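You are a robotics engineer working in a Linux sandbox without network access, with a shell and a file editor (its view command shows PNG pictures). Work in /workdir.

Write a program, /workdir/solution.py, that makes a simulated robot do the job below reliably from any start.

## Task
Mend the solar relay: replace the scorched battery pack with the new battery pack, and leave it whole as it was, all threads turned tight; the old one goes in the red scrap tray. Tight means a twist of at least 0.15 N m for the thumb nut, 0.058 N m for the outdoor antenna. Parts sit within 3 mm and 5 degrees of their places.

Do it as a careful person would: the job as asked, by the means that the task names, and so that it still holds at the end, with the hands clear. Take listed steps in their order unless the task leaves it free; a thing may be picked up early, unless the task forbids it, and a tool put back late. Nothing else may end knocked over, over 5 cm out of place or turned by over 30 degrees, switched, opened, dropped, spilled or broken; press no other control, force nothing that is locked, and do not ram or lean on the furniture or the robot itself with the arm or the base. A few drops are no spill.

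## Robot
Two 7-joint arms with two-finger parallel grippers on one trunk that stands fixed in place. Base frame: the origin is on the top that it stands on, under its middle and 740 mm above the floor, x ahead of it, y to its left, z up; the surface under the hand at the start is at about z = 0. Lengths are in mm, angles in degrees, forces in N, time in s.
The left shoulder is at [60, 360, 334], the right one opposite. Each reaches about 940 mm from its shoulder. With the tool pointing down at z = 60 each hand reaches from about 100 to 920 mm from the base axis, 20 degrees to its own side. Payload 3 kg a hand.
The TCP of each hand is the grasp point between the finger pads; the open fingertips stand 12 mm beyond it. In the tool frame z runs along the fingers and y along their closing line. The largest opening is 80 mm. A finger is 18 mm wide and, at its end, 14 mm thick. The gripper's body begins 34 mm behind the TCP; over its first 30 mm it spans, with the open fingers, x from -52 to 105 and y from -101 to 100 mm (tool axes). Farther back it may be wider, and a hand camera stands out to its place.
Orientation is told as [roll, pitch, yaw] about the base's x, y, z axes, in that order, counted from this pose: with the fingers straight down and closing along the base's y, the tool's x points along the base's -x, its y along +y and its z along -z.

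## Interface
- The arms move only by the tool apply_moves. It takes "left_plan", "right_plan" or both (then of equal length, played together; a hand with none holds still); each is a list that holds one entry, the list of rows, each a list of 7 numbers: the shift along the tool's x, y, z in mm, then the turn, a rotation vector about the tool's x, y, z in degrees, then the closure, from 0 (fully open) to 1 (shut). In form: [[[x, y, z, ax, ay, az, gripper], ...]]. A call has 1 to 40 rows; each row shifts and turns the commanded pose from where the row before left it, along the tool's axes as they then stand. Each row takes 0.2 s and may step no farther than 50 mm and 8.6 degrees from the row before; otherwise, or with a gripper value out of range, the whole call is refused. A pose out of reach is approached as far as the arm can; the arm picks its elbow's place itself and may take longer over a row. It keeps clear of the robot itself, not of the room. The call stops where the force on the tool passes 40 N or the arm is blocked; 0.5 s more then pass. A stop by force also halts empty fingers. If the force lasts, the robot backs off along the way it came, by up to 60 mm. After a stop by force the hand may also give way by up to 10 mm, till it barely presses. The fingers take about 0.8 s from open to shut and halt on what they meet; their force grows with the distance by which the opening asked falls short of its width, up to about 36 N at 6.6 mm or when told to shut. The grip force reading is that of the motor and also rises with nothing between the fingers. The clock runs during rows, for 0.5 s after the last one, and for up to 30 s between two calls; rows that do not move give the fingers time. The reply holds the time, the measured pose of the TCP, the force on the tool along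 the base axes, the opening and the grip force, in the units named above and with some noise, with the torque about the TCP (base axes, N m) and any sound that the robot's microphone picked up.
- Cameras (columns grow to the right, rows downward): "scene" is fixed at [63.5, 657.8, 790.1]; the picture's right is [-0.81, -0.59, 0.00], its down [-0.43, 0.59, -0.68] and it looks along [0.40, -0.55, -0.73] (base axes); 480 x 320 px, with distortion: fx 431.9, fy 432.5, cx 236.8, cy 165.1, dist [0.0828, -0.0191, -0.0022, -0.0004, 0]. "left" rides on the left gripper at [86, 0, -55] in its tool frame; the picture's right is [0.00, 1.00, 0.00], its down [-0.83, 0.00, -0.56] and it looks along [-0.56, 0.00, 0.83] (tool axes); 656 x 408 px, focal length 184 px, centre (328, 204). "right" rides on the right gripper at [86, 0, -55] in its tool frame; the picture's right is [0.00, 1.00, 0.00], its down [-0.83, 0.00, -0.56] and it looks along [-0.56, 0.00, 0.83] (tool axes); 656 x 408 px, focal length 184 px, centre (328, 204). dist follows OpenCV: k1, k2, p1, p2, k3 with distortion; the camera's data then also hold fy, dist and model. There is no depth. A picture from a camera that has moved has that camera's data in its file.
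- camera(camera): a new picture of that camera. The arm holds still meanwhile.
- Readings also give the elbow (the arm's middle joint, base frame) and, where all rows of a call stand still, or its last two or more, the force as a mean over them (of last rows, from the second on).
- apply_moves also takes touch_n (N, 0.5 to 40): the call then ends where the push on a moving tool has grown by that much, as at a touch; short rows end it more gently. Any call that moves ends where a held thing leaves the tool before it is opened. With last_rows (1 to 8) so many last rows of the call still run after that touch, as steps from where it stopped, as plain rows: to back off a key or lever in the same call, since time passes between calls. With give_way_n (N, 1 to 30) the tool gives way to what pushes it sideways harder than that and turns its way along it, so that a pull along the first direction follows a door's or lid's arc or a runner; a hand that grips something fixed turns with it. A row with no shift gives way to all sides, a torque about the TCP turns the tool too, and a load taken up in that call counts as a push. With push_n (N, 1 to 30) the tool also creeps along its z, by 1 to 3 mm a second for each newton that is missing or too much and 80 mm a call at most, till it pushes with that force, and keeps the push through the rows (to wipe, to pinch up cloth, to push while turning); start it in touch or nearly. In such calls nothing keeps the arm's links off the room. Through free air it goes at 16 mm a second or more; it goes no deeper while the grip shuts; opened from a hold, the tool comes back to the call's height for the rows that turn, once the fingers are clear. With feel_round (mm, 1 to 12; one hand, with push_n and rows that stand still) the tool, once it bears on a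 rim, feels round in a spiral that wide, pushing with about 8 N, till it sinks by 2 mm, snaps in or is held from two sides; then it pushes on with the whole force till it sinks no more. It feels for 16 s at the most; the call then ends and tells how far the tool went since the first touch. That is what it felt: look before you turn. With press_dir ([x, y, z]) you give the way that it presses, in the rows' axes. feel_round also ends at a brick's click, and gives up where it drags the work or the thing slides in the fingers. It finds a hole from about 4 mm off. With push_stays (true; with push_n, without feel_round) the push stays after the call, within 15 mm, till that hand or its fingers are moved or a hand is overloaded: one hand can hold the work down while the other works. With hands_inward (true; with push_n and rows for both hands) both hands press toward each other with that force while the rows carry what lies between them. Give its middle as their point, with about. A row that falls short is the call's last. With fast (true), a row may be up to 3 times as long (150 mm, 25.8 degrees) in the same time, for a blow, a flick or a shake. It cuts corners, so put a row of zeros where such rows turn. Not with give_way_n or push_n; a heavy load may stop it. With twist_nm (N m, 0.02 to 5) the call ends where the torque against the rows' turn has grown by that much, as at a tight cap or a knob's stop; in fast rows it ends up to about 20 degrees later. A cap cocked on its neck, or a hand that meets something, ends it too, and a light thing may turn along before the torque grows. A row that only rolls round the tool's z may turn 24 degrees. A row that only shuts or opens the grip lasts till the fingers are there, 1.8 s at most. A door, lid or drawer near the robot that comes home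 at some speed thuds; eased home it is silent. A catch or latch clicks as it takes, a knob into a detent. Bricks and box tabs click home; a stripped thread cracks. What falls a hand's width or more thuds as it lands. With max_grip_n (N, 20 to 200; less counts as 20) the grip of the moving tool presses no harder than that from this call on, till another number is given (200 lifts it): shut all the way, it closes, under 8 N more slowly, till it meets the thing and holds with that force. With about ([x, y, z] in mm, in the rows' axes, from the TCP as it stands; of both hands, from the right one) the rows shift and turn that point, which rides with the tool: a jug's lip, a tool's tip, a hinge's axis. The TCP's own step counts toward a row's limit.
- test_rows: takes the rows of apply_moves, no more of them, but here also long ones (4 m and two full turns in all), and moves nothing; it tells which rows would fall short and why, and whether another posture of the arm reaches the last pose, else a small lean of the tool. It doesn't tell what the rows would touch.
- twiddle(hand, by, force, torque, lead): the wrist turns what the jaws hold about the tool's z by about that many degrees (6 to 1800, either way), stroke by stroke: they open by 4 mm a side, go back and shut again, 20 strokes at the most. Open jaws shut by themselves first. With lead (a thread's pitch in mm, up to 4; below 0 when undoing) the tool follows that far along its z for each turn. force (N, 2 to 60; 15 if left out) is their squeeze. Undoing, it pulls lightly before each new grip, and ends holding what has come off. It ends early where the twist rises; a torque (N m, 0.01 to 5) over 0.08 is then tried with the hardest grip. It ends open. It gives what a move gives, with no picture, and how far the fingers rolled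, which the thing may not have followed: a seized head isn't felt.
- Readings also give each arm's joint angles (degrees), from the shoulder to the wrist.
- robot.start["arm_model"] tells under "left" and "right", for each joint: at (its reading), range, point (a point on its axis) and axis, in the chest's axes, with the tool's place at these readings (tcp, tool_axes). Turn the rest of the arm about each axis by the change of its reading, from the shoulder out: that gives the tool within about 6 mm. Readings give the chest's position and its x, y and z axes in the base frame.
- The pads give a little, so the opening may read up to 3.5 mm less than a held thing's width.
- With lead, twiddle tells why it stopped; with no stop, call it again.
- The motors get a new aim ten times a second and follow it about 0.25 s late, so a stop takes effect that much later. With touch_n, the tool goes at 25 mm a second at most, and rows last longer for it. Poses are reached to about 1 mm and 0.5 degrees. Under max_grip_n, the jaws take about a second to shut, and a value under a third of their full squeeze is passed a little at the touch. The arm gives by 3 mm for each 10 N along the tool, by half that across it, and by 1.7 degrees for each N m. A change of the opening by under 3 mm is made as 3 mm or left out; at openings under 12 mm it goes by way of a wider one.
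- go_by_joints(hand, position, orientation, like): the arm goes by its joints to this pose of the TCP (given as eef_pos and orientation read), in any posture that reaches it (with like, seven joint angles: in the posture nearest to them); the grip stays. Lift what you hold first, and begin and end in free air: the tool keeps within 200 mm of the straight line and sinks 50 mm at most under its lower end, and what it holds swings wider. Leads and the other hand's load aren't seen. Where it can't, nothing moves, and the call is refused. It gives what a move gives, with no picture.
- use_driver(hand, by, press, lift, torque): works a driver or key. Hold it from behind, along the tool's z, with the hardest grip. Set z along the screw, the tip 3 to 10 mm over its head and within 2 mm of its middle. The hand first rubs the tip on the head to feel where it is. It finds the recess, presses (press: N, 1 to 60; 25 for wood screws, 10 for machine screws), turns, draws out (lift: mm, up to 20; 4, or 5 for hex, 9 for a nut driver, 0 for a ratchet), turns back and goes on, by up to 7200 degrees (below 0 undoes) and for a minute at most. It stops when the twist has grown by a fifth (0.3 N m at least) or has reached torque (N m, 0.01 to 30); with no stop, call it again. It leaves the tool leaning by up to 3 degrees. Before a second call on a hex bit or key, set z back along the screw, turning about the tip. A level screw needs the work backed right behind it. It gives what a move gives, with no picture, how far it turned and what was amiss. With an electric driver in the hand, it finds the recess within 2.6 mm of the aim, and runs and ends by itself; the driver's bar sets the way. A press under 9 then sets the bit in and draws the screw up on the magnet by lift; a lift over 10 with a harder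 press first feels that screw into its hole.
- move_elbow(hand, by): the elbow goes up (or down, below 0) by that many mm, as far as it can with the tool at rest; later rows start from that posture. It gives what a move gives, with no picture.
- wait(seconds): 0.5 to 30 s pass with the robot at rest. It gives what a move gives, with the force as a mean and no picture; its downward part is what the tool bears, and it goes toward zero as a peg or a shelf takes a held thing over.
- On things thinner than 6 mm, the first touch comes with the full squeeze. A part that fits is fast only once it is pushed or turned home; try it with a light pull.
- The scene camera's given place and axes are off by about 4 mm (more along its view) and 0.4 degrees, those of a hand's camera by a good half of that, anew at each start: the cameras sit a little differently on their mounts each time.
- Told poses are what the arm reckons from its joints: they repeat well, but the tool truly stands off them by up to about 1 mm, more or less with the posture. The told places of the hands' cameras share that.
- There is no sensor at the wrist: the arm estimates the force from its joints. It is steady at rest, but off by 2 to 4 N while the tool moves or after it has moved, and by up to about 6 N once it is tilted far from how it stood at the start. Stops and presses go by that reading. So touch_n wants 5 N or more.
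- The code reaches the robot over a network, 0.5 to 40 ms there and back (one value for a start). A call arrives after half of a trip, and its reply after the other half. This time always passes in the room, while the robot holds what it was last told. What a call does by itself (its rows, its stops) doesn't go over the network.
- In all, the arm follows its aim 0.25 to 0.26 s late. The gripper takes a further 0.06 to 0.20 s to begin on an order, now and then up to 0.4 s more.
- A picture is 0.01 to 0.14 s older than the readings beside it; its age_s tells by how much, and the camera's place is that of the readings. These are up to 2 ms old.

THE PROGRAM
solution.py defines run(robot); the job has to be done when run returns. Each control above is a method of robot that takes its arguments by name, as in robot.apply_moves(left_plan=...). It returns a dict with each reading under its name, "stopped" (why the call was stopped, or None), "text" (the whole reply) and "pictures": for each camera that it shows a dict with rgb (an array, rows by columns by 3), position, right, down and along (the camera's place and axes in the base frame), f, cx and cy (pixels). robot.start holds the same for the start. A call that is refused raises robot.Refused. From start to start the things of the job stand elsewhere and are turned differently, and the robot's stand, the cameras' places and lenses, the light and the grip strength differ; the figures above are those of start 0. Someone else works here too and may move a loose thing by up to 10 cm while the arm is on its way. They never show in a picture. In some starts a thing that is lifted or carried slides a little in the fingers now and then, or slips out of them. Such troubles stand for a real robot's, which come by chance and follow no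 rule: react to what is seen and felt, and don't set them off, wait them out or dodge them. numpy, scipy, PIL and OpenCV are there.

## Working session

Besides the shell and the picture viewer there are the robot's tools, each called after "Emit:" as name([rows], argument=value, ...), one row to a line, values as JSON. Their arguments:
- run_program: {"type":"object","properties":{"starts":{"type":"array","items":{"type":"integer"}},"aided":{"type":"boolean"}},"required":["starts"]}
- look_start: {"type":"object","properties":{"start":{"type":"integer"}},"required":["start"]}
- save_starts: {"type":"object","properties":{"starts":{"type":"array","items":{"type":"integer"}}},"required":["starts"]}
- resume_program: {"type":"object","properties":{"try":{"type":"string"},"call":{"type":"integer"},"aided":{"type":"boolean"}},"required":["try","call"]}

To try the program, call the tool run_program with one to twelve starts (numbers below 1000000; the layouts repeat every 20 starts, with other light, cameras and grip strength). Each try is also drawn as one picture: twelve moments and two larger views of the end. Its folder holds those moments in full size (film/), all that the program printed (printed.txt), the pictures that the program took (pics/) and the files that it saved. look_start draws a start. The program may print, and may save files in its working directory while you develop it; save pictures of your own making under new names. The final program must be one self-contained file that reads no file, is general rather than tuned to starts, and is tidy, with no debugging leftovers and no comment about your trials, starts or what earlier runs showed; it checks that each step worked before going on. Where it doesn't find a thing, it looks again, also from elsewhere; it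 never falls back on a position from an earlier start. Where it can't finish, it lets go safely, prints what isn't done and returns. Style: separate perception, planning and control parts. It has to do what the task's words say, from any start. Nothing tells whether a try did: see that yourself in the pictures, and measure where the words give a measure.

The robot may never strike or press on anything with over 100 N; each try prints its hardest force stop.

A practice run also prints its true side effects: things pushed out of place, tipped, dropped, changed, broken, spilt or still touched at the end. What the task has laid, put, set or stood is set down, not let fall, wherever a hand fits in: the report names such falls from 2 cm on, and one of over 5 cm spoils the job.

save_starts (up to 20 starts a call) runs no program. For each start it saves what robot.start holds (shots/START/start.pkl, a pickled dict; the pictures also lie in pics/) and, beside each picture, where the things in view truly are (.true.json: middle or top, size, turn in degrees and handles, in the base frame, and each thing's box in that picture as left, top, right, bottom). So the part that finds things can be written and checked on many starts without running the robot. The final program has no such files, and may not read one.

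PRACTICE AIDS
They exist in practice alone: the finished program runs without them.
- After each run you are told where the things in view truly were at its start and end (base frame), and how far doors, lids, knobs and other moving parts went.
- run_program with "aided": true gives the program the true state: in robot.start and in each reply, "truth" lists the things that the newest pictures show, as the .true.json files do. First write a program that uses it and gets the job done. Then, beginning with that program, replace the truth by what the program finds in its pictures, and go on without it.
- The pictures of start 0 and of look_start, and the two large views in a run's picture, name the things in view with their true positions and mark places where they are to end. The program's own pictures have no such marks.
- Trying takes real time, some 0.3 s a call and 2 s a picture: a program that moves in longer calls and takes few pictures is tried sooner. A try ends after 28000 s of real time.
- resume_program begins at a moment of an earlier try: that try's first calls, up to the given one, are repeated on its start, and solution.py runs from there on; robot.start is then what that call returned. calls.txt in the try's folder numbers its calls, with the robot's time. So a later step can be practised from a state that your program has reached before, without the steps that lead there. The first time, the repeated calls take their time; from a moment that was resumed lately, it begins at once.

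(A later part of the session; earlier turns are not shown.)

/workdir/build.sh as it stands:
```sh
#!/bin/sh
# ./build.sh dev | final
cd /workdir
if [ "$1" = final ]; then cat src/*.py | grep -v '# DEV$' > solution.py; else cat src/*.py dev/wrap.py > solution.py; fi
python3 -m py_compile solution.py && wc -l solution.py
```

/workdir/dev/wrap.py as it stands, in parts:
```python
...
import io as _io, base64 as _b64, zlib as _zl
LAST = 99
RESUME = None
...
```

```bash
cd /workdir; cat dev/x_drop.py; cat dev/wrap.py; cat dev/drops.sh dev/ev.sh; ./build.sh dev; cat dev/x_drop.py >> solution.py; echo "DROP_P=0.08; DROP_STEPS=(4,9,10,15); DROP_ROWS=(3,9)" >> solution.py; sed -i 's/^LAST = 99/LAST = 15/' solution.py; tail -5 solution.py
```

```text
import random as _rd
DROP_P, DROP_STEPS, DROP_ROWS = 0.3, None, (3, 16)
_drop = dict(left=None, step=0, job=None, rng=None)
_take_up, _play = Job.take_up, Arm.play
def _taken(job, part, grip):
    _drop['job'] = job
    if _drop['rng'] is None: _drop['rng'] = _rd.Random(str(PROXY.start['right_eef_pos']) + str(PROXY.start['left_eef_pos']) + SALT)
    _drop['left'] = None
    if _drop['step'] != _step[0]:
        _drop['step'] = _step[0]
        if _drop["rng"].random() < DROP_P or _step[0] in (DROP_STEPS or ()):
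            _drop['left'] = _drop['rng'].randint(*DROP_ROWS)
    _take_up(job, part, grip)
def _played(arm, stances, **g):
    job = _drop['job']
    if job and job.load and _drop['left'] is not None and not g:
        k = _drop['left']
        if k < len(stances):
            _drop['left'] = None
            part = stances[:k + 3]
            rows, arm.commanded = arm._rows(part); arm.stance = np.array(part[-1], float)
            for r in rows[k:]: r[6] = max(0, 1 - (arm.width + 8) / 80)
            rows += [[0] * 6 + [rows[-1][6]]] * 3
            arm.reply = arm.robot.apply_moves(**{f'{arm.side}_plan': [rows]})
            log('DROP', job.load.name, 'from', part[k][:3])
            raise Lost()
        _drop['left'] -= len(stances)
    return _play(arm, stances, **g)
Job.take_up, Arm.play = _taken, _played
SALT = ''


# ---- development only ----
import pickle as _pk, time as _tm
_LOG = open('log.txt', 'w')
def log(*a):
    print(*[np.round(x, 1).tolist() if isinstance(x, np.ndarray) else round(float(x), 2) if isinstance(x, (float, np.floating)) else x for x in a], file=_LOG); _LOG.flush()
_NAMES = {'relay': 'relay base', 'cover': 'solar cover', 'tray': 'red scrap tray', 'new pack': 'new batt', 'old pack': 'scorched', 'board': 'board', 'sleeve': 'sleeve', 'clamp': 'clamp', 'thumb nut': 'thumb nut', 'antenna': 'antenna'}
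_HALF = {'relay': 38, 'cover': 37.5, 'tray': 12, 'new pack': 10, 'old pack': 10, 'board': 6, 'sleeve': 7, 'clamp': 7.5, 'thumb nut': 8, 'antenna': 48}
def report(tag, name, fit, thing):
    c = fit.pose @ (0, 0, _HALF[name]); out = []
    ts = [t for t in PROXY.truth or [] if _NAMES[name] in t['name'] and 'centre' in t]
    if ts:
        t = min(ts, key=lambda t: np.linalg.norm(c - t['centre']))
        out = ['ERR', c - t['centre'], round(wrap(fit.pose.yaw - t['yaw'], thing.model.period), 1) if thing.model.period else '-', 'tilt', t['tilt']]
    log('  ', tag, name, 'q', fit.quality, 'e', fit.edges, 'n', fit.count, 'moved', fit.pose.t - thing.pose.t, round(fit.move.yaw, 1), 'tilt', round(fit.pose.tilt, 1), *out)
def snapshot(job, view):
    s = job.scene
    PROXY.pics[-1].update(mount=(view.mount.error.R, view.mount.error.t), base=(s.base.pose.R, s.base.pose.t), tray=(s.tray.pose.R, s.tray.pose.t), leaflet=s.leaflet and (s.leaflet.pose.R, s.leaflet.pose.t), parts=[(p.where, p.pose.R, p.pose.t) for p in s.parts])
    _pk.dump(PROXY.pics, open('pics.pkl', 'wb'))
class _Proxy:
    def __init__(s, r):
        s.r = r; s.start = r.start; s.Refused = r.Refused; s.n = 0; s.last = r.start; s.truth = r.start.get('truth', []); s.pics = []
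    def __getattr__(s, name):
        f = getattr(s.r, name)
        def call(**k):
            try: rep = f(**k); s.n += 1
            except s.Refused as e: log('REFUSED', name, str(e)[:300]); raise
            if 'truth' in rep: s.truth = rep['truth']
            if name == 'camera':
                h = k['camera']; p = rep['pictures'][h]
                s.pics.append(dict(n=s.n, side=h, position=list(p['position']), truth=rep.get('truth'), pos=s.last.get(h+'_eef_pos'), ori=s.last.get(h+'_orientation'), w=s.last.get(h+'_grip_width')))
                log(f'#{s.n} pic {len(s.pics) - 1}')
            elif name == 'test_rows':
                log(f'#{s.n} test', '' if 'fall short' not in rep['text'] else rep['text'][:400])
            else:
                s.last = rep
                h = k.get('hand') or ('left' if 'left_plan' in k else 'right' if 'right_plan' in k else getattr(s, 'h', 'right')); s.h = h
                ex = [x[:200].replace("the force on the tool changed by as much as was asked; the commanded pose now lies on the row's line, as far along as the tool got", 'TOUCH') for x in rep['text'].split('\n') if not x.startswith(('clock', 'left_', 'right_', 'chest', 'left joints', 'right joints'))]
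                log(f'#{s.n}', name[:2], h[0], rep['clock'], *rep[h+'_eef_pos'], '|', *rep[h+'_orientation'], 'F', *rep.get(h+'_mean force', rep[h+'_contact_force']), 'T', rep[h+'_wrist_torque'][2], 'w', rep[h+'_grip_width'], 'J', round(rep[h+'_joint angles'][2]), round(rep[h+'_joint angles'][6]), *[f'{a[:5]}={b}' for a, b in k.items() if 'plan' not in a and a != 'hand'], *ex)
            return rep
        return call
import io as _io, base64 as _b64, zlib as _zl
LAST = 99
RESUME = None
class _Pk(_pk.Pickler):
    def persistent_id(s, o):
        if isinstance(o, _Proxy): return 'PROXY'
        if isinstance(o, Model):
            return next((k for k, v in globals().items() if v is o), None)
        if isinstance(o, type) and globals().get(o.__name__) is o: return o.__name__
class _Un(_pk.Unpickler):
    def persistent_load(s, k): return globals()[k]
_bring, _step = Job.bring, [0]
def _brought(job, part, goal, *a):
    if a: log('== make room', part.name); return _bring(job, part, goal, *a)
    _step[0] += 1
    if RESUME and _step[0] < RESUME[0]: return
    if _step[0] > LAST: raise Trouble('enough')
    f = _io.BytesIO()
    for a in job.arms: a.reply = {k: v for k, v in a.reply.items() if k not in ('pictures', 'arm_model', 'truth')}
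    for p in job.scene.parts: p.__dict__.pop('leaning_grips', None)
    _Pk(f).dump(job.__dict__)
    _pk.dump((_step[0], PROXY.n, _b64.b64encode(_zl.compress(f.getvalue()))), open(f'step{_step[0]}.pkl', 'wb'))
    log('=====', _step[0], part.name, goal, 'call', PROXY.n, 't', round(PROXY.last['clock']))
    _bring(job, part, goal)
Job.bring = _brought
_run = run
def run(robot):
    global PROXY
    PROXY = _Proxy(robot)
    if RESUME:
        PROXY.n = RESUME[1]
        def init(job, robot):
            _init(job, PROXY_DUMMY()); job.__dict__.update(_Un(_io.BytesIO(_zl.decompress(_b64.b64decode(RESUME[2])))).load())
            fresh = relay_parts(); job.scene.around = surroundings(job.scene.wood); job.scene.__dict__.setdefault('missed', []); job.scene.cover = job.scene.parts[3]; job.doubts = set()
            for a in job.arms:
                a.reach = Reach(a.side); a.robot = PROXY
                if len(RESUME) > 3:
                    a.reply = PROXY.r.apply_moves(**{a.side + '_plan': [[[0] * 6 + [0.6]]]}); a.opening = a.width
                    a._take_measured(a.reach.yaw_at(a.read('eef_pos'), a.read('joint angles')[6]))
            for p, q in zip(job.scene.parts, fresh): p.__dict__.update({k: v for k, v in q.__dict__.items() if k not in ('pose', 'where') and True})
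        _init = Job.__init__
        class PROXY_DUMMY:
            start = {f'{h}_{k}': v for h in ('left', 'right') for k, v in dict(eef_pos=[500, 0, 300], orientation=[0, 0, 0], grip_width=80, **{'joint angles': [0] * 7}).items()}
            Refused = robot.Refused
        Job.__init__ = init; Job.survey = Job.choose_arms = lambda job: None
    try:
        _run(PROXY)
    except Exception:
        import traceback; log(traceback.format_exc()); raise
#!/bin/sh
# steps with a drop, condensed
for d in "$@"; do echo "--- $d"; awk '/^=====/{s=$2;p=0} /^DROP|^LOST/{if(!p)printf "\nS%s ",s;p=1} p&&/^DROP/{printf "%s ",$0} p&&/^   locate/{sub(/.* q /,"q");sub(/ e .*\] -?[0-9.]+ tilt/," t");printf "{%s} ",$0} p&&/settled/{printf "%s ",$2} p&&/plan pick/{printf "pick(c%s) ",$(NF-1)} p&&/plan put/{printf "put(%s t%d) ",$3,$NF} p&&/^(RETRY|LOST|BLOCKED|NOT SEATED|== make)|pick (blocked|missed)/{printf "%s ",($1=="pick"?$2:$1)} /TROUBLE|Error/{printf "\n!! S%s %s",s,$0}END{print ""}' $d/log.txt | grep -v '^$' | cut -c1-${W:-420}; done
#!/bin/sh
# notable events of a run
for d in "$@"; do echo "--- $d"; awk '/^=====/{s=$0;p=0} /RETRY|LOST|BLOCKED|TROUBLE|NOT SEATED|locate|settled (astray|studs)|refused|pick (blocked|missed)|make room|REFUSED|  twist |felt|  weak [^h]|Traceback|thud|crack/{if(!p){print s;p=1};print substr($0,1,170)}' $d/log.txt | uniq | head -${N:-24}; done
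2447 solution.py
        _drop['left'] -= len(stances)
    return _play(arm, stances, **g)
Job.take_up, Arm.play = _taken, _played
SALT = ''
DROP_P=0.08; DROP_STEPS=(4,9,10,15); DROP_ROWS=(3,9)
```

Emit:
run_program(starts=[441,450,458,443,446,449], aided=true)

```text
start 441: the program ran to its end; ended at 827 s after 548 calls; force stops 0; side effects: none; picture: runs/067_start441/film.png
truly, at the start (base frame, mm): relay base middle [227.0, 111.0, 38.0], turned -117.0 degrees; solar cover middle [227.0, 111.0, 47.0], turned -117.0 degrees; new battery pack middle [385.0, 22.0, 10.0], turned -90.0 degrees; thumb nut middle [247.0, 150.0, 75.0], turned -117.0 degrees; thumb nut middle [207.0, 71.0, 75.0], turned -117.0 degrees; outdoor antenna middle [282.0, 161.0, 115.0], turned -117.0 degrees; red scrap tray top [351.0, -181.0, 4.0], turned -125.0 degrees; leaflet middle [623.0, 146.0, 133.0], turned -81.0 degrees; red scrap tray middle [351.0, -181.0, 12.0], turned -125.0 degrees
truly, at the end (base frame, mm): relay base middle [226.0, 111.0, 38.0], turned -113.0 degrees; solar cover middle [227.0, 111.0, 47.0], turned -113.0 degrees; new battery pack middle [226.0, 111.0, 20.0], turned -113.0 degrees; thumb nut middle [364.0, 116.0, 8.0], turned 177.0 degrees; thumb nut middle [300.0, -12.0, 8.0], turned 147.0 degrees; outdoor antenna middle [492.0, -92.0, 48.0], turned 29.0 degrees; scorched battery pack middle [351.0, -180.0, 14.0], turned -125.0 degrees; red scrap tray top [351.0, -181.0, 4.0], turned -125.0 degrees; brown postal box lid flap middle [303.0, -870.0, 2.0], turned to 0.0 degrees (shut 90.0, open 0.0)
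truly, parts that move: brown postal box lid flap turns from 90 (shut) to 0 (open) degrees: 0 at the start, 0 to 0 on the way, 0 at the end
Not done: enough; the antenna is not known to be fitted; the thumb nut is not known to be fitted; the thumb nut is not known to be fitted

start 450: the program ran to its end; ended at 1220 s after 833 calls; force stops 0; side effects: none; picture: runs/067_start450/film.png
truly, at the start (base frame, mm): relay base middle [390.0, -63.0, 38.0], turned -175.0 degrees; solar cover middle [390.0, -63.0, 47.0], turned -175.0 degrees; new battery pack middle [344.0, 131.0, 10.0], turned -9.0 degrees; thumb nut middle [434.0, -59.0, 75.0], turned -175.0 degrees; thumb nut middle [346.0, -66.0, 75.0], turned -175.0 degrees; outdoor antenna middle [462.0, -83.0, 115.0], turned -175.0 degrees; red scrap tray top [408.0, -223.0, 4.0], turned -117.0 degrees; leaflet middle [649.0, 16.0, 133.0], turned -82.0 degrees; red scrap tray middle [408.0, -223.0, 12.0], turned -117.0 degrees
truly, at the end (base frame, mm): relay base middle [390.0, -63.0, 38.0], turned -174.0 degrees; solar cover middle [390.0, -63.0, 47.0], turned -174.0 degrees; thumb nut middle [332.0, 52.0, 8.0], turned 70.0 degrees; thumb nut middle [442.0, 68.0, 8.0], turned 61.0 degrees; outdoor antenna middle [428.0, 260.0, 48.0], turned 42.0 degrees; scorched battery pack middle [407.0, -224.0, 14.0], turned -117.0 degrees; red scrap tray top [408.0, -223.0, 4.0], turned -117.0 degrees
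Not done: enough; the antenna is not known to be fitted; the thumb nut is not known to be fitted; the thumb nut is not known to be fitted

start 458: the program ran to its end; ended at 846 s after 546 calls; force stops 0; side effects: none; picture: runs/067_start458/film.png
truly, at the start (base frame, mm): relay base middle [256.0, 120.0, 38.0], turned -137.0 degrees; solar cover middle [256.0, 120.0, 47.0], turned -137.0 degrees; new battery pack middle [419.0, 260.0, 10.0], turned -118.0 degrees; thumb nut middle [288.0, 150.0, 75.0], turned -137.0 degrees; thumb nut middle [224.0, 90.0, 75.0], turned -137.0 degrees; outdoor antenna middle [325.0, 149.0, 115.0], turned -137.0 degrees; red scrap tray top [291.0, -341.0, 4.0], turned -60.0 degrees; leaflet middle [553.0, -23.0, 133.0], turned -102.0 degrees
truly, at the end (base frame, mm): relay base middle [255.0, 117.0, 38.0], turned -135.0 degrees; solar cover middle [255.0, 117.0, 47.0], turned -135.0 degrees; new battery pack middle [255.0, 117.0, 20.0], turned -135.0 degrees; thumb nut middle [348.0, -187.0, 8.0], turned -119.0 degrees; outdoor antenna middle [300.0, 340.0, 48.0], turned 59.0 degrees; scorched battery pack middle [302.0, -359.0, 14.0], turned -31.0 degrees; red scrap tray top [291.0, -342.0, 4.0], turned -60.0 degrees
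Not done: enough; the antenna is not known to be fitted; the thumb nut is not known to be fitted; the thumb nut is not known to be fitted

start 443: the program ran to its end; ended at 795 s after 519 calls; force stops 0; side effects: none; picture: runs/067_start443/film.png
truly, at the start (base frame, mm): relay base middle [186.0, 128.0, 38.0], turned -72.0 degrees; solar cover middle [186.0, 128.0, 47.0], turned -72.0 degrees; new battery pack middle [329.0, 118.0, 10.0], turned -13.0 degrees; thumb nut middle [173.0, 170.0, 75.0], turned -72.0 degrees; thumb nut middle [199.0, 86.0, 75.0], turned -72.0 degrees; outdoor antenna middle [189.0, 202.0, 115.0], turned -72.0 degrees; red scrap tray top [320.0, -94.0, 4.0], turned -58.0 degrees; leaflet middle [576.0, 55.0, 133.0], turned -91.0 degrees; red scrap tray middle [320.0, -94.0, 12.0], turned -58.0 degrees
truly, at the end (base frame, mm): relay base middle [182.0, 128.0, 38.0], turned -71.0 degrees; solar cover middle [182.0, 128.0, 47.0], turned -72.0 degrees; new battery pack middle [182.0, 128.0, 20.0], turned -71.0 degrees; thumb nut middle [332.0, 37.0, 8.0], turned 179.0 degrees; thumb nut middle [300.0, 196.0, 8.0], turned -109.0 degrees; outdoor antenna middle [412.0, -250.0, 48.0], turned 74.0 degrees; scorched battery pack middle [319.0, -93.0, 14.0], turned -58.0 degrees; red scrap tray top [320.0, -94.0, 4.0], turned -58.0 degrees
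Not done: enough; the antenna is not known to be fitted; the thumb nut is not known to be fitted; the thumb nut is not known to be fitted

start 446: the program ran to its end; ended at 745 s after 505 calls; force stops 0; side effects: none; picture: runs/067_start446/film.png
truly, at the start (base frame, mm): relay base middle [336.0, 65.0, 38.0], turned -119.0 degrees; solar cover middle [336.0, 65.0, 47.0], turned -119.0 degrees; new battery pack middle [445.0, 211.0, 10.0], turned -9.0 degrees; thumb nut middle [357.0, 103.0, 75.0], turned -119.0 degrees; thumb nut middle [314.0, 26.0, 75.0], turned -119.0 degrees; outdoor antenna middle [392.0, 113.0, 115.0], turned -119.0 degrees; red scrap tray top [367.0, -178.0, 4.0], turned -38.0 degrees; leaflet middle [598.0, -187.0, 133.0], turned -86.0 degrees; red scrap tray middle [367.0, -178.0, 12.0], turned -38.0 degrees
truly, at the end (base frame, mm): relay base middle [335.0, 63.0, 38.0], turned -118.0 degrees; solar cover middle [335.0, 63.0, 47.0], turned -118.0 degrees; new battery pack middle [335.0, 63.0, 20.0], turned -117.0 degrees; thumb nut middle [332.0, 243.0, 8.0], turned -79.0 degrees; thumb nut middle [252.0, -76.0, 8.0], turned 104.0 degrees; outdoor antenna middle [300.0, 339.0, 48.0], turned 85.0 degrees; scorched battery pack middle [367.0, -177.0, 14.0], turned -38.0 degrees; red scrap tray top [367.0, -178.0, 4.0], turned -38.0 degrees
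Not done: enough; the antenna is not known to be fitted; the thumb nut is not known to be fitted; the thumb nut is not known to be fitted

start 449: the program ran to its end; ended at 778 s after 501 calls; force stops 0; side effects: none; picture: runs/067_start449/film.png
truly, at the start (base frame, mm): relay base middle [209.0, -123.0, 38.0], turned -123.0 degrees; solar cover middle [209.0, -123.0, 47.0], turned -123.0 degrees; new battery pack middle [197.0, 105.0, 10.0], turned 70.0 degrees; thumb nut middle [233.0, -86.0, 75.0], turned -123.0 degrees; thumb nut middle [185.0, -160.0, 75.0], turned -123.0 degrees; outdoor antenna middle [269.0, -78.0, 115.0], turned -123.0 degrees; red scrap tray top [378.0, -341.0, 4.0], turned -84.0 degrees; leaflet middle [588.0, 48.0, 133.0], turned -90.0 degrees; red scrap tray middle [378.0, -341.0, 12.0], turned -84.0 degrees
truly, at the end (base frame, mm): relay base middle [209.0, -122.0, 38.0], turned -122.0 degrees; solar cover middle [209.0, -121.0, 47.0], turned -123.0 degrees; thumb nut middle [268.0, 35.0, 8.0], turned 116.0 degrees; thumb nut middle [312.0, -198.0, 8.0], turned 49.0 degrees; outdoor antenna middle [348.0, 180.0, 48.0], turned 96.0 degrees; scorched battery pack middle [375.0, -323.0, 14.0], turned -84.0 degrees; red scrap tray top [378.0, -342.0, 4.0], turned -84.0 degrees
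Not done: enough; the antenna is not known to be fitted; the thumb nut is not known to be fitted; the thumb nut is not known to be fitted
```

```bash
cd /workdir; W=300 dev/drops.sh runs/067_* | sed 's/ ERR [^}]*}/}/g'
```

```text
--- runs/067_start441
S4 DROP cover from [226.1, 112.4, 159.0] LOST {q0.9 t 0} studs {q0.88 t 0} studs pick(c0) put(table t0) table 
S9 DROP old pack from [226.7, 112.6, 121.4] LOST {q0.72 t 0} studs {q0.71 t 0} studs pick(c0) put(tray t0) tray 
S10 DROP new pack from [227.1, 112.7, 111.4] LOST {q0.78 t 11} astray {q0.79 t 11} astray pick(c0) put(table t0) table pick(c0) put(relay t0) 
S15 DROP cover from [280.8, 191.7, 169.0] LOST {q0.55 t 31} astray {q0.55 t 31} astray {q0.77 t 0.0} table {q0.74 t 0.0} table pick(c0) put(table t0) table pick(c0) put(relay t0) 
!! S15 TROUBLE enough
--- runs/067_start443
S4 DROP cover from [197.9, 152.5, 169.0] LOST {q0.6 t 4} astray {q0.58 t 4} astray pick(c0) put(table t0) table 
S9 DROP old pack from [206.8, 106.6, 121.4] LOST {q0.7 t 11} astray {q0.64 t 11} astray pick(c0) put(tray t0) tray 
S10 DROP new pack from [182.9, 128.6, 121.4] LOST {q0.88 t 6} astray {q0.89 t 6} astray pick(c0) put(table t0) table pick(c0) put(relay t0) 
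S15 DROP cover from [311.5, 270.5, 109.0] LOST {q0.94 t 0} table {q0.87 t 0} table pick(c0) put(relay t0) 
!! S15 TROUBLE enough
--- runs/067_start446
S4 DROP cover from [334.6, 63.4, 147.9] LOST {q0.92 t 0} studs {q0.88 t 0} studs pick(c0) put(table t0) table 
S9 DROP old pack from [334.8, 62.7, 111.4] LOST {q0.72 t 12} astray {q0.67 t 12} astray pick(c0) put(tray t0) tray 
S10 DROP new pack from [398.8, 301.2, 48.4] LOST {q0.75 t 0} table {q0.79 t 0} table pick(c0) put(relay t0) 
S15 DROP cover from [334.9, 63.3, 159.0] LOST {q0.92 t 0} studs {q0.91 t 0} studs pick(c0) put(relay t0) 
!! S15 TROUBLE enough
--- runs/067_start449
S4 DROP cover from [209.7, -122.3, 136.7] LOST {q0.89 t 0} studs {q0.85 t 0} studs pick(c0) put(table t0) table 
S9 DROP old pack from [209.6, -122.3, 111.4] LOST {q0.79 t 0} studs {q0.75 t 0} studs pick(c0) put(tray t0) tray 
S10 DROP new pack from [254.5, 114.0, 51.4] LOST {q0.82 t 0} table {q0.8 t 0} table pick(c0) put(relay t0) 
S15 DROP cover from [297.0, -78.3, 169.0] LOST {q0.93 t 0} table {q0.89 t 0} table pick(c0) put(relay t0) 
!! S15 TROUBLE enough
--- runs/067_start450
S4 DROP cover from [389.8, -62.9, 159.0] LOST {q0.9 t 0} studs {q0.89 t 0} studs pick(c0) put(table t0) table 
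S8 DROP clamp from [389.6, -62.6, 105.3] LOST {q0.82 t 0} studs {q0.85 t 0} studs {q0.9 t 0} table {q0.88 t 0} table pick(c0) put(table t0) table 
S9 DROP old pack from [390.1, -62.8, 78.0] LOST {q0.84 t 0} studs {q0.73 t 0} studs pick(c0) put(tray t0) tray 
S10 DROP new pack from [358.5, 97.5, 51.4] LOST {q0.78 t 0} table {q0.79 t 0} table pick(c100) put(table t0) table pick(c0) put(relay t0) LOST {q0.77 t 0} table {q0.8 t 0} table pick(c0) put(relay t0) 
S11 DROP clamp from [394.8, 57.5, 82.9] LOST {q0.72 t 0} astray {q0.76 t 0} astray {q0.32 t 12.2} astray {q0.26 t 0.0} pick(c0) put(table t0) table pick(c0) put(relay t0) 
S13 DROP sleeve from [371.9, -22.0, 79.0] LOST {q0.79 t 90.0} astray {q0.7 t 90.0} astray pick(c313.0) put(table t18) RETRY put(table t12) RETRY put(table t12) RETRY put(table t12) RETRY put(table t12) RETRY put(table t12) RETRY put(table
!! S15 TROUBLE enough
--- runs/067_start458
S3 DROP thumb nut from [339.9, 88.3, 103.5] LOST {q0.53 t 90.0} astray {q0.53 t 90.0} astray pick(c233.0) put(table t90) astray pick(c251.0) RETRY pick(c291.0) put(table t6) table 
S4 DROP cover from [255.3, 119.1, 125.6] LOST {q0.92 t 0} studs {q0.89 t 0} studs pick(c0) put(table t0) table 
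S9 DROP old pack from [255.2, 118.5, 121.9] LOST {q0.74 t 0} studs {q0.71 t 0} studs pick(c0) put(tray t24) tray 
S10 DROP new pack from [297.0, 162.1, 121.4] LOST {q0.81 t 0} astray {q0.6 t 0} astray pick(c100) put(table t0) table pick(c0) put(relay t0) 
S15 DROP cover from [262.6, -19.9, 124.5] LOST {q0.89 t 0} table {q0.87 t 0} table pick(c0) put(relay t0) 
!! S15 TROUBLE enough
```

```bash
cd /workdir; awk '/^===== 13/{p=1} /^===== 14/{p=0} p' runs/067_start450/log.txt | grep -v "^#" | cut -c1-190 | head -120
```

```text
===== 13 sleeve relay call 549 t 821
  plan pick table True [395.6, 36.2, 14.5, -90.0, -0.0, 0.0] 0 15.1
   gap [-0.3, 0.2, -0.9] [-0.3, 0.1, -0.1]
   follow sleeve q 0.72 e 0.79 n 100 moved [0.2, -0.1, 0.0] 0.1 tilt 0.0 ERR [-0.2, 0.1, 0.0] - tilt 0
   gap [0.5, 0.2, 0.2] [-0.3, -0.0, -0.2]
   follow sleeve q 0.55 e 0.67 n 100 moved [0.1, 0.4, 0.0] 1.5 tilt 0.0 ERR [-0.1, 0.5, 0.0] - tilt 0
  plan put relay [346.1, -67.5, 48.5, -159.1, -0.0, 0.0] 0.0
DROP sleeve from [371.9, -22.0, 79.0]
LOST sleeve 
   gap [-0.3, 0.2, -0.9] [0.1, 0.1, 0.1]
   gap [-0.2, 0.1, -0.9] [0.0, -0.1, -0.1]
   gap [-0.1, 0.1, -0.1] [0.1, 0.1, 0.0]
   gap [-0.1, 0.0, -0.3] [-0.1, -0.0, -0.1]
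   follow relay q 0.82 e 0.92 n 150 moved [0.2, 0.1, -0.0] -0.0 tilt 0.0 ERR [0.1, 0.1, -0.0] -0.1 tilt 0
   follow tray q 0.68 e 0.79 n 150 moved [0.5, 0.3, 0.0] 0.0 tilt 0.0 ERR [0.0, -1.0, 0.0] -0.2 tilt 0
   follow thumb nut q 0.85 e 0.93 n 150 moved [-1.7, 0.6, -0.0] 6.0 tilt 0.0 ERR [0.1, 0.1, 0.0] - tilt 0
   follow thumb nut q 0.87 e 0.94 n 150 moved [-0.1, 0.2, -0.0] 1.6 tilt 0.0 ERR [-0.3, 0.2, 0.0] - tilt 0
   follow board q 0.86 e 0.97 n 150 moved [-0.2, 0.1, -0.0] 0.2 tilt 0.0 ERR [-0.3, -0.7, -0.0] -0.1 tilt 0
  cands 0.79@[370, 43, 8]t90 0.77@[370, 43, 8]t90 0.67@[370, 43, 7]t86 0.62@[370, 42, 7]t95
   locate sleeve q 0.79 e 0.9 n 150 moved [9.7, 94.7, -89.9] -2.2 tilt 90.0 ERR [0.1, -0.4, 1.0] - tilt 90
  settled astray [369.6, 49.6, 8.0] 90.0
   gap [0.0, 0.4, 0.3] [-0.1, 0.0, -0.0]
   gap [0.4, -0.3, 0.2] [0.2, 0.1, -0.0]
   gap [-0.0, -0.0, 0.1] [-0.0, -0.1, -0.0]
  cands 0.70@[370, 43, 8]t90 0.70@[370, 43, 8]t90 0.70@[370, 43, 8]t90 0.70@[370, 43, 8]t90
   locate sleeve q 0.7 e 0.81 n 150 moved [0.4, 0.1, -0.0] 29.7 tilt 90.0 ERR [0.4, -0.3, 1.0] - tilt 90
  settled astray [370.1, 49.7, 8.0] 90.0
  plan pick astray True [370.1, 47.9, 17.6, -87.3, -0.0, -24.0] 313.0 15.1
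   gap [0.1, 0.0, -0.0] [-0.1, -0.1, -0.3]
   follow sleeve q 0.74 e 0.85 n 100 moved [-0.1, 1.0, 0.0] 0.9 tilt 90.0 ERR [0.4, 0.6, 1.0] - tilt 90
   gap [-0.2, -0.4, -0.3] [0.0, -0.1, -0.1]
   gap [0.0, -0.4, -0.3] [-0.1, -0.0, -0.1]
  plan put table [438.7, 142.7, 17.1, -135.0, -0.0, 48.0] 18.0
   gap [-0.2, 0.3, -0.3] [0.0, 0.0, 0.2]
  weak held sleeve 0.43 0.5
   held sleeve q 0.63 e 0.68 n 100 moved [-0.2, -0.3, -12.7] -0.0 tilt 18.0 ERR [0.6, 0.0, -11.4] - tilt 18
   in hand [-17.0, 0.1, 22.0] [-0.1, -0.0, 66.0]
   gap [-0.2, 0.1, -0.2] [-0.0, 0.2, 0.2]
   touch False -9.8
   gap [-0.4, 0.1, -0.1] [0.1, 0.1, 0.2]
   held sleeve q 0.63 e 0.68 n 100 moved [0.0, -0.1, 0.0] -0.0 tilt 18.0 ERR [0.4, 0.1, -11.2] - tilt 18
   in hand [-16.9, 0.1, 22.0] [-0.1, -0.0, 66.0]
   gap [-0.5, 0.0, -0.2] [0.0, 0.1, 0.2]
   touch False -9.46
   gap [0.2, -0.3, 0.1] [0.1, 0.0, -0.2]
   gap [0.2, 0.0, 0.0] [-0.3, -0.2, 0.2]
   gap [-0.0, -0.4, 0.7] [0.3, 0.1, -0.3]
   gap [0.3, -0.3, 0.3] [0.1, 0.2, -0.3]
   follow relay q 0.72 e 0.79 n 150 moved [0.3, -0.8, -0.0] 0.0 tilt 0.0 ERR [0.4, -0.7, -0.0] -0.1 tilt 0
   follow antenna q 0.84 e 1.0 n 150 moved [0.2, -0.1, -0.0] 5.5 tilt 0.0 ERR [-0.3, 0.2, -0.0] - tilt 0
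   follow thumb nut q 0.81 e 0.88 n 150 moved [0.3, -0.9, -0.0] 0.4 tilt 0.0 ERR [0.4, -0.8, 0.0] - tilt 0
   follow thumb nut q 0.75 e 0.89 n 138 moved [0.3, -0.9, -0.0] 0.7 tilt 0.0 ERR [0.0, -0.7, 0.0] - tilt 0
RETRY the sleeve does not come down where it should
  plan put table [261.3, 13.5, 28.3, -135.1, -0.0, 54.0] 12.0
   gap [0.1, -0.2, 0.2] [-0.1, -0.1, 0.1]
   held sleeve q 0.62 e 0.73 n 100 moved [-0.0, 0.2, 0.0] -0.0 tilt 12.1 ERR [1.1, 1.1, -11.2] - tilt 12
   in hand [-16.8, -0.0, 22.1] [-0.1, -0.0, 66.1]
   gap [0.2, 0.1, 0.2] [-0.1, 0.0, 0.1]
   touch False -9.92
   gap [0.2, 0.3, -0.1] [-0.1, 0.0, 0.1]
   held sleeve q 0.62 e 0.73 n 100 moved [-0.1, 0.0, 0.1] -0.0 tilt 12.2 ERR [1.2, 1.3, -11.3] - tilt 12
   in hand [-16.8, -0.1, 22.0] [-0.1, -0.1, 66.2]
   gap [0.3, 0.2, -0.1] [-0.2, 0.1, 0.1]
   touch False -10.31
   gap [-0.3, 0.3, 0.2] [0.0, 0.1, -0.0]
   way refused
   gap [0.3, 0.5, 0.6] [-0.1, -0.1, 0.1]
   gap [0.1, 0.0, -0.0] [-0.0, 0.3, 0.1]
   gap [0.5, 0.0, -0.3] [0.1, -0.2, -0.2]
   gap [-0.2, -0.2, 0.2] [0.1, 0.0, -0.3]
   follow relay q 0.75 e 0.85 n 150 moved [0.0, 1.0, -0.0] 0.0 tilt 0.0 ERR [0.4, 0.3, -0.0] -0.1 tilt 0
   follow thumb nut q 0.88 e 0.96 n 150 moved [0.0, 0.9, -0.0] -0.7 tilt 0.0 ERR [0.4, 0.2, 0.0] - tilt 0
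   follow thumb nut q 0.79 e 0.87 n 150 moved [0.2, 0.8, -0.0] 2.3 tilt 0.0 ERR [0.2, 0.1, 0.0] - tilt 0
   follow board q 0.89 e 0.99 n 150 moved [0.3, 0.2, -0.0] -0.0 tilt 0.0 ERR [-0.0, -0.5, -0.0] -0.1 tilt 0
RETRY the sleeve does not come down where it should
  plan put table [466.9, 129.5, 28.1, -165.1, -0.1, 54.2] 12.0
   gap [-0.4, -0.3, -0.5] [-0.2, -0.0, 0.3]
   held sleeve q 0.62 e 0.71 n 100 moved [0.9, 0.1, -0.7] 0.0 tilt 12.0 ERR [1.5, -0.2, -10.6] - tilt 11
   in hand [-16.8, -0.0, 23.1] [-0.1, -0.1, 66.2]
   gap [0.4, -0.1, -0.2] [-0.2, -0.1, 0.3]
   touch False -9.6
   gap [-0.4, 0.1, -0.2] [-0.1, -0.1, -0.2]
   held sleeve q 0.62 e 0.71 n 100 moved [0.0, -0.1, -0.1] 0.0 tilt 11.9 ERR [1.7, -0.1, -11.5] - tilt 11
   in hand [-16.8, 0.0, 23.2] [-0.2, -0.1, 66.1]
   gap [-0.3, -0.0, -0.2] [-0.1, -0.1, -0.1]
   touch False -9.37
   gap [-0.2, 0.4, -0.3] [-0.1, -0.1, -0.1]
   gap [-0.2, -0.6, 0.7] [0.1, -0.0, -0.1]
   gap [0.3, -0.1, 0.5] [0.2, -0.0, -0.3]
   gap [0.1, -0.6, 0.5] [0.0, -0.1, -0.1]
   follow relay q 0.7 e 0.8 n 150 moved [-0.3, -1.0, -0.0] -0.1 tilt 0.0 ERR [0.2, -0.8, -0.0] -0.2 tilt 0
   follow antenna q 0.85 e 0.99 n 150 moved [-0.2, -0.1, -0.0] -2.1 tilt 0.0 ERR [-0.5, 0.1, -0.0] - tilt 0
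   follow thumb nut q 0.8 e 0.89 n 150 moved [-0.2, -0.8, -0.0] -4.3 tilt 0.0 ERR [0.3, -0.6, 0.0] - tilt 0
   follow thumb nut q 0.77 e 1.0 n 100 moved [-0.5, -0.8, -0.0] 2.3 tilt 0.0 ERR [-0.3, -0.7, 0.0] - tilt 0
RETRY the sleeve does not come down where it should
  plan put table [417.9, 129.4, 28.9, -165.2, -0.1, 54.1] 12.0
   gap [0.3, -0.3, -0.5] [0.3, -0.1, 0.4]
  weak held sleeve 0.45 0.48
   held sleeve q 0.45 e 0.48 n 100 moved [0.4, 0.1, -0.4] 0.0 tilt 11.9 ERR [0.7, -0.1, -10.3] - tilt 11
   in hand [-16.8, -0.0, 23.2] [-0.2, -0.2, 66.1]
   gap [0.1, -0.5, -0.5] [0.1, 0.0, 0.0]
   touch False -9.57
   gap [-0.0, 0.0, -0.8] [0.1, 0.0, 0.0]
  weak held sleeve 0.45 0.48
   held sleeve q 0.45 e 0.48 n 100 moved [0.4, 0.1, -0.4] 0.0 tilt 12.0 ERR [0.4, 0.0, -10.6] - tilt 11
   in hand [-16.8, -0.0, 23.2] [-0.2, -0.2, 66.1]
   gap [0.0, -0.2, 0.2] [0.1, -0.0, 0.0]
   touch False -9.47
   gap [-0.2, 0.3, 0.4] [0.1, -0.0, 0.0]
   gap [-0.2, 0.2, 0.5] [0.1, -0.1, 0.2]
   gap [0.6, 0.5, 0.1] [0.0, -0.1, -0.2]
   gap [-0.6, -0.8, -0.2] [-0.1, -0.1, -0.2]
   follow relay q 0.69 e 0.79 n 150 moved [0.1, 0.3, -0.0] -0.1 tilt 0.0 ERR [0.3, -0.5, -0.0] -0.2 tilt 0
   follow antenna q 0.84 e 0.98 n 150 moved [0.1, 0.4, -0.0] -4.4 tilt 0.0 ERR [-0.3, 0.5, -0.0] - tilt 0
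   follow thumb nut q 0.79 e 0.88 n 150 moved [0.2, 0.1, -0.0] -0.2 tilt 0.0 ERR [0.5, -0.5, 0.0] - tilt 0
   follow thumb nut q 0.89 e 0.96 n 150 moved [0.2, 0.1, -0.0] 0.2 tilt 0.0 ERR [-0.1, -0.6, 0.0] - tilt 0
RETRY the sleeve does not come down where it should
  plan put table [422.7, 171.1, 28.9, -120.2, -0.2, 54.1] 12.0
   gap [0.4, 0.1, -0.0] [-0.2, 0.2, 0.1]
   held sleeve q 0.66 e 0.73 n 100 moved [1.0, 1.8, -1.6] -0.0 tilt 12.2 ERR [1.3, 1.9, -11.1] - tilt 11
```

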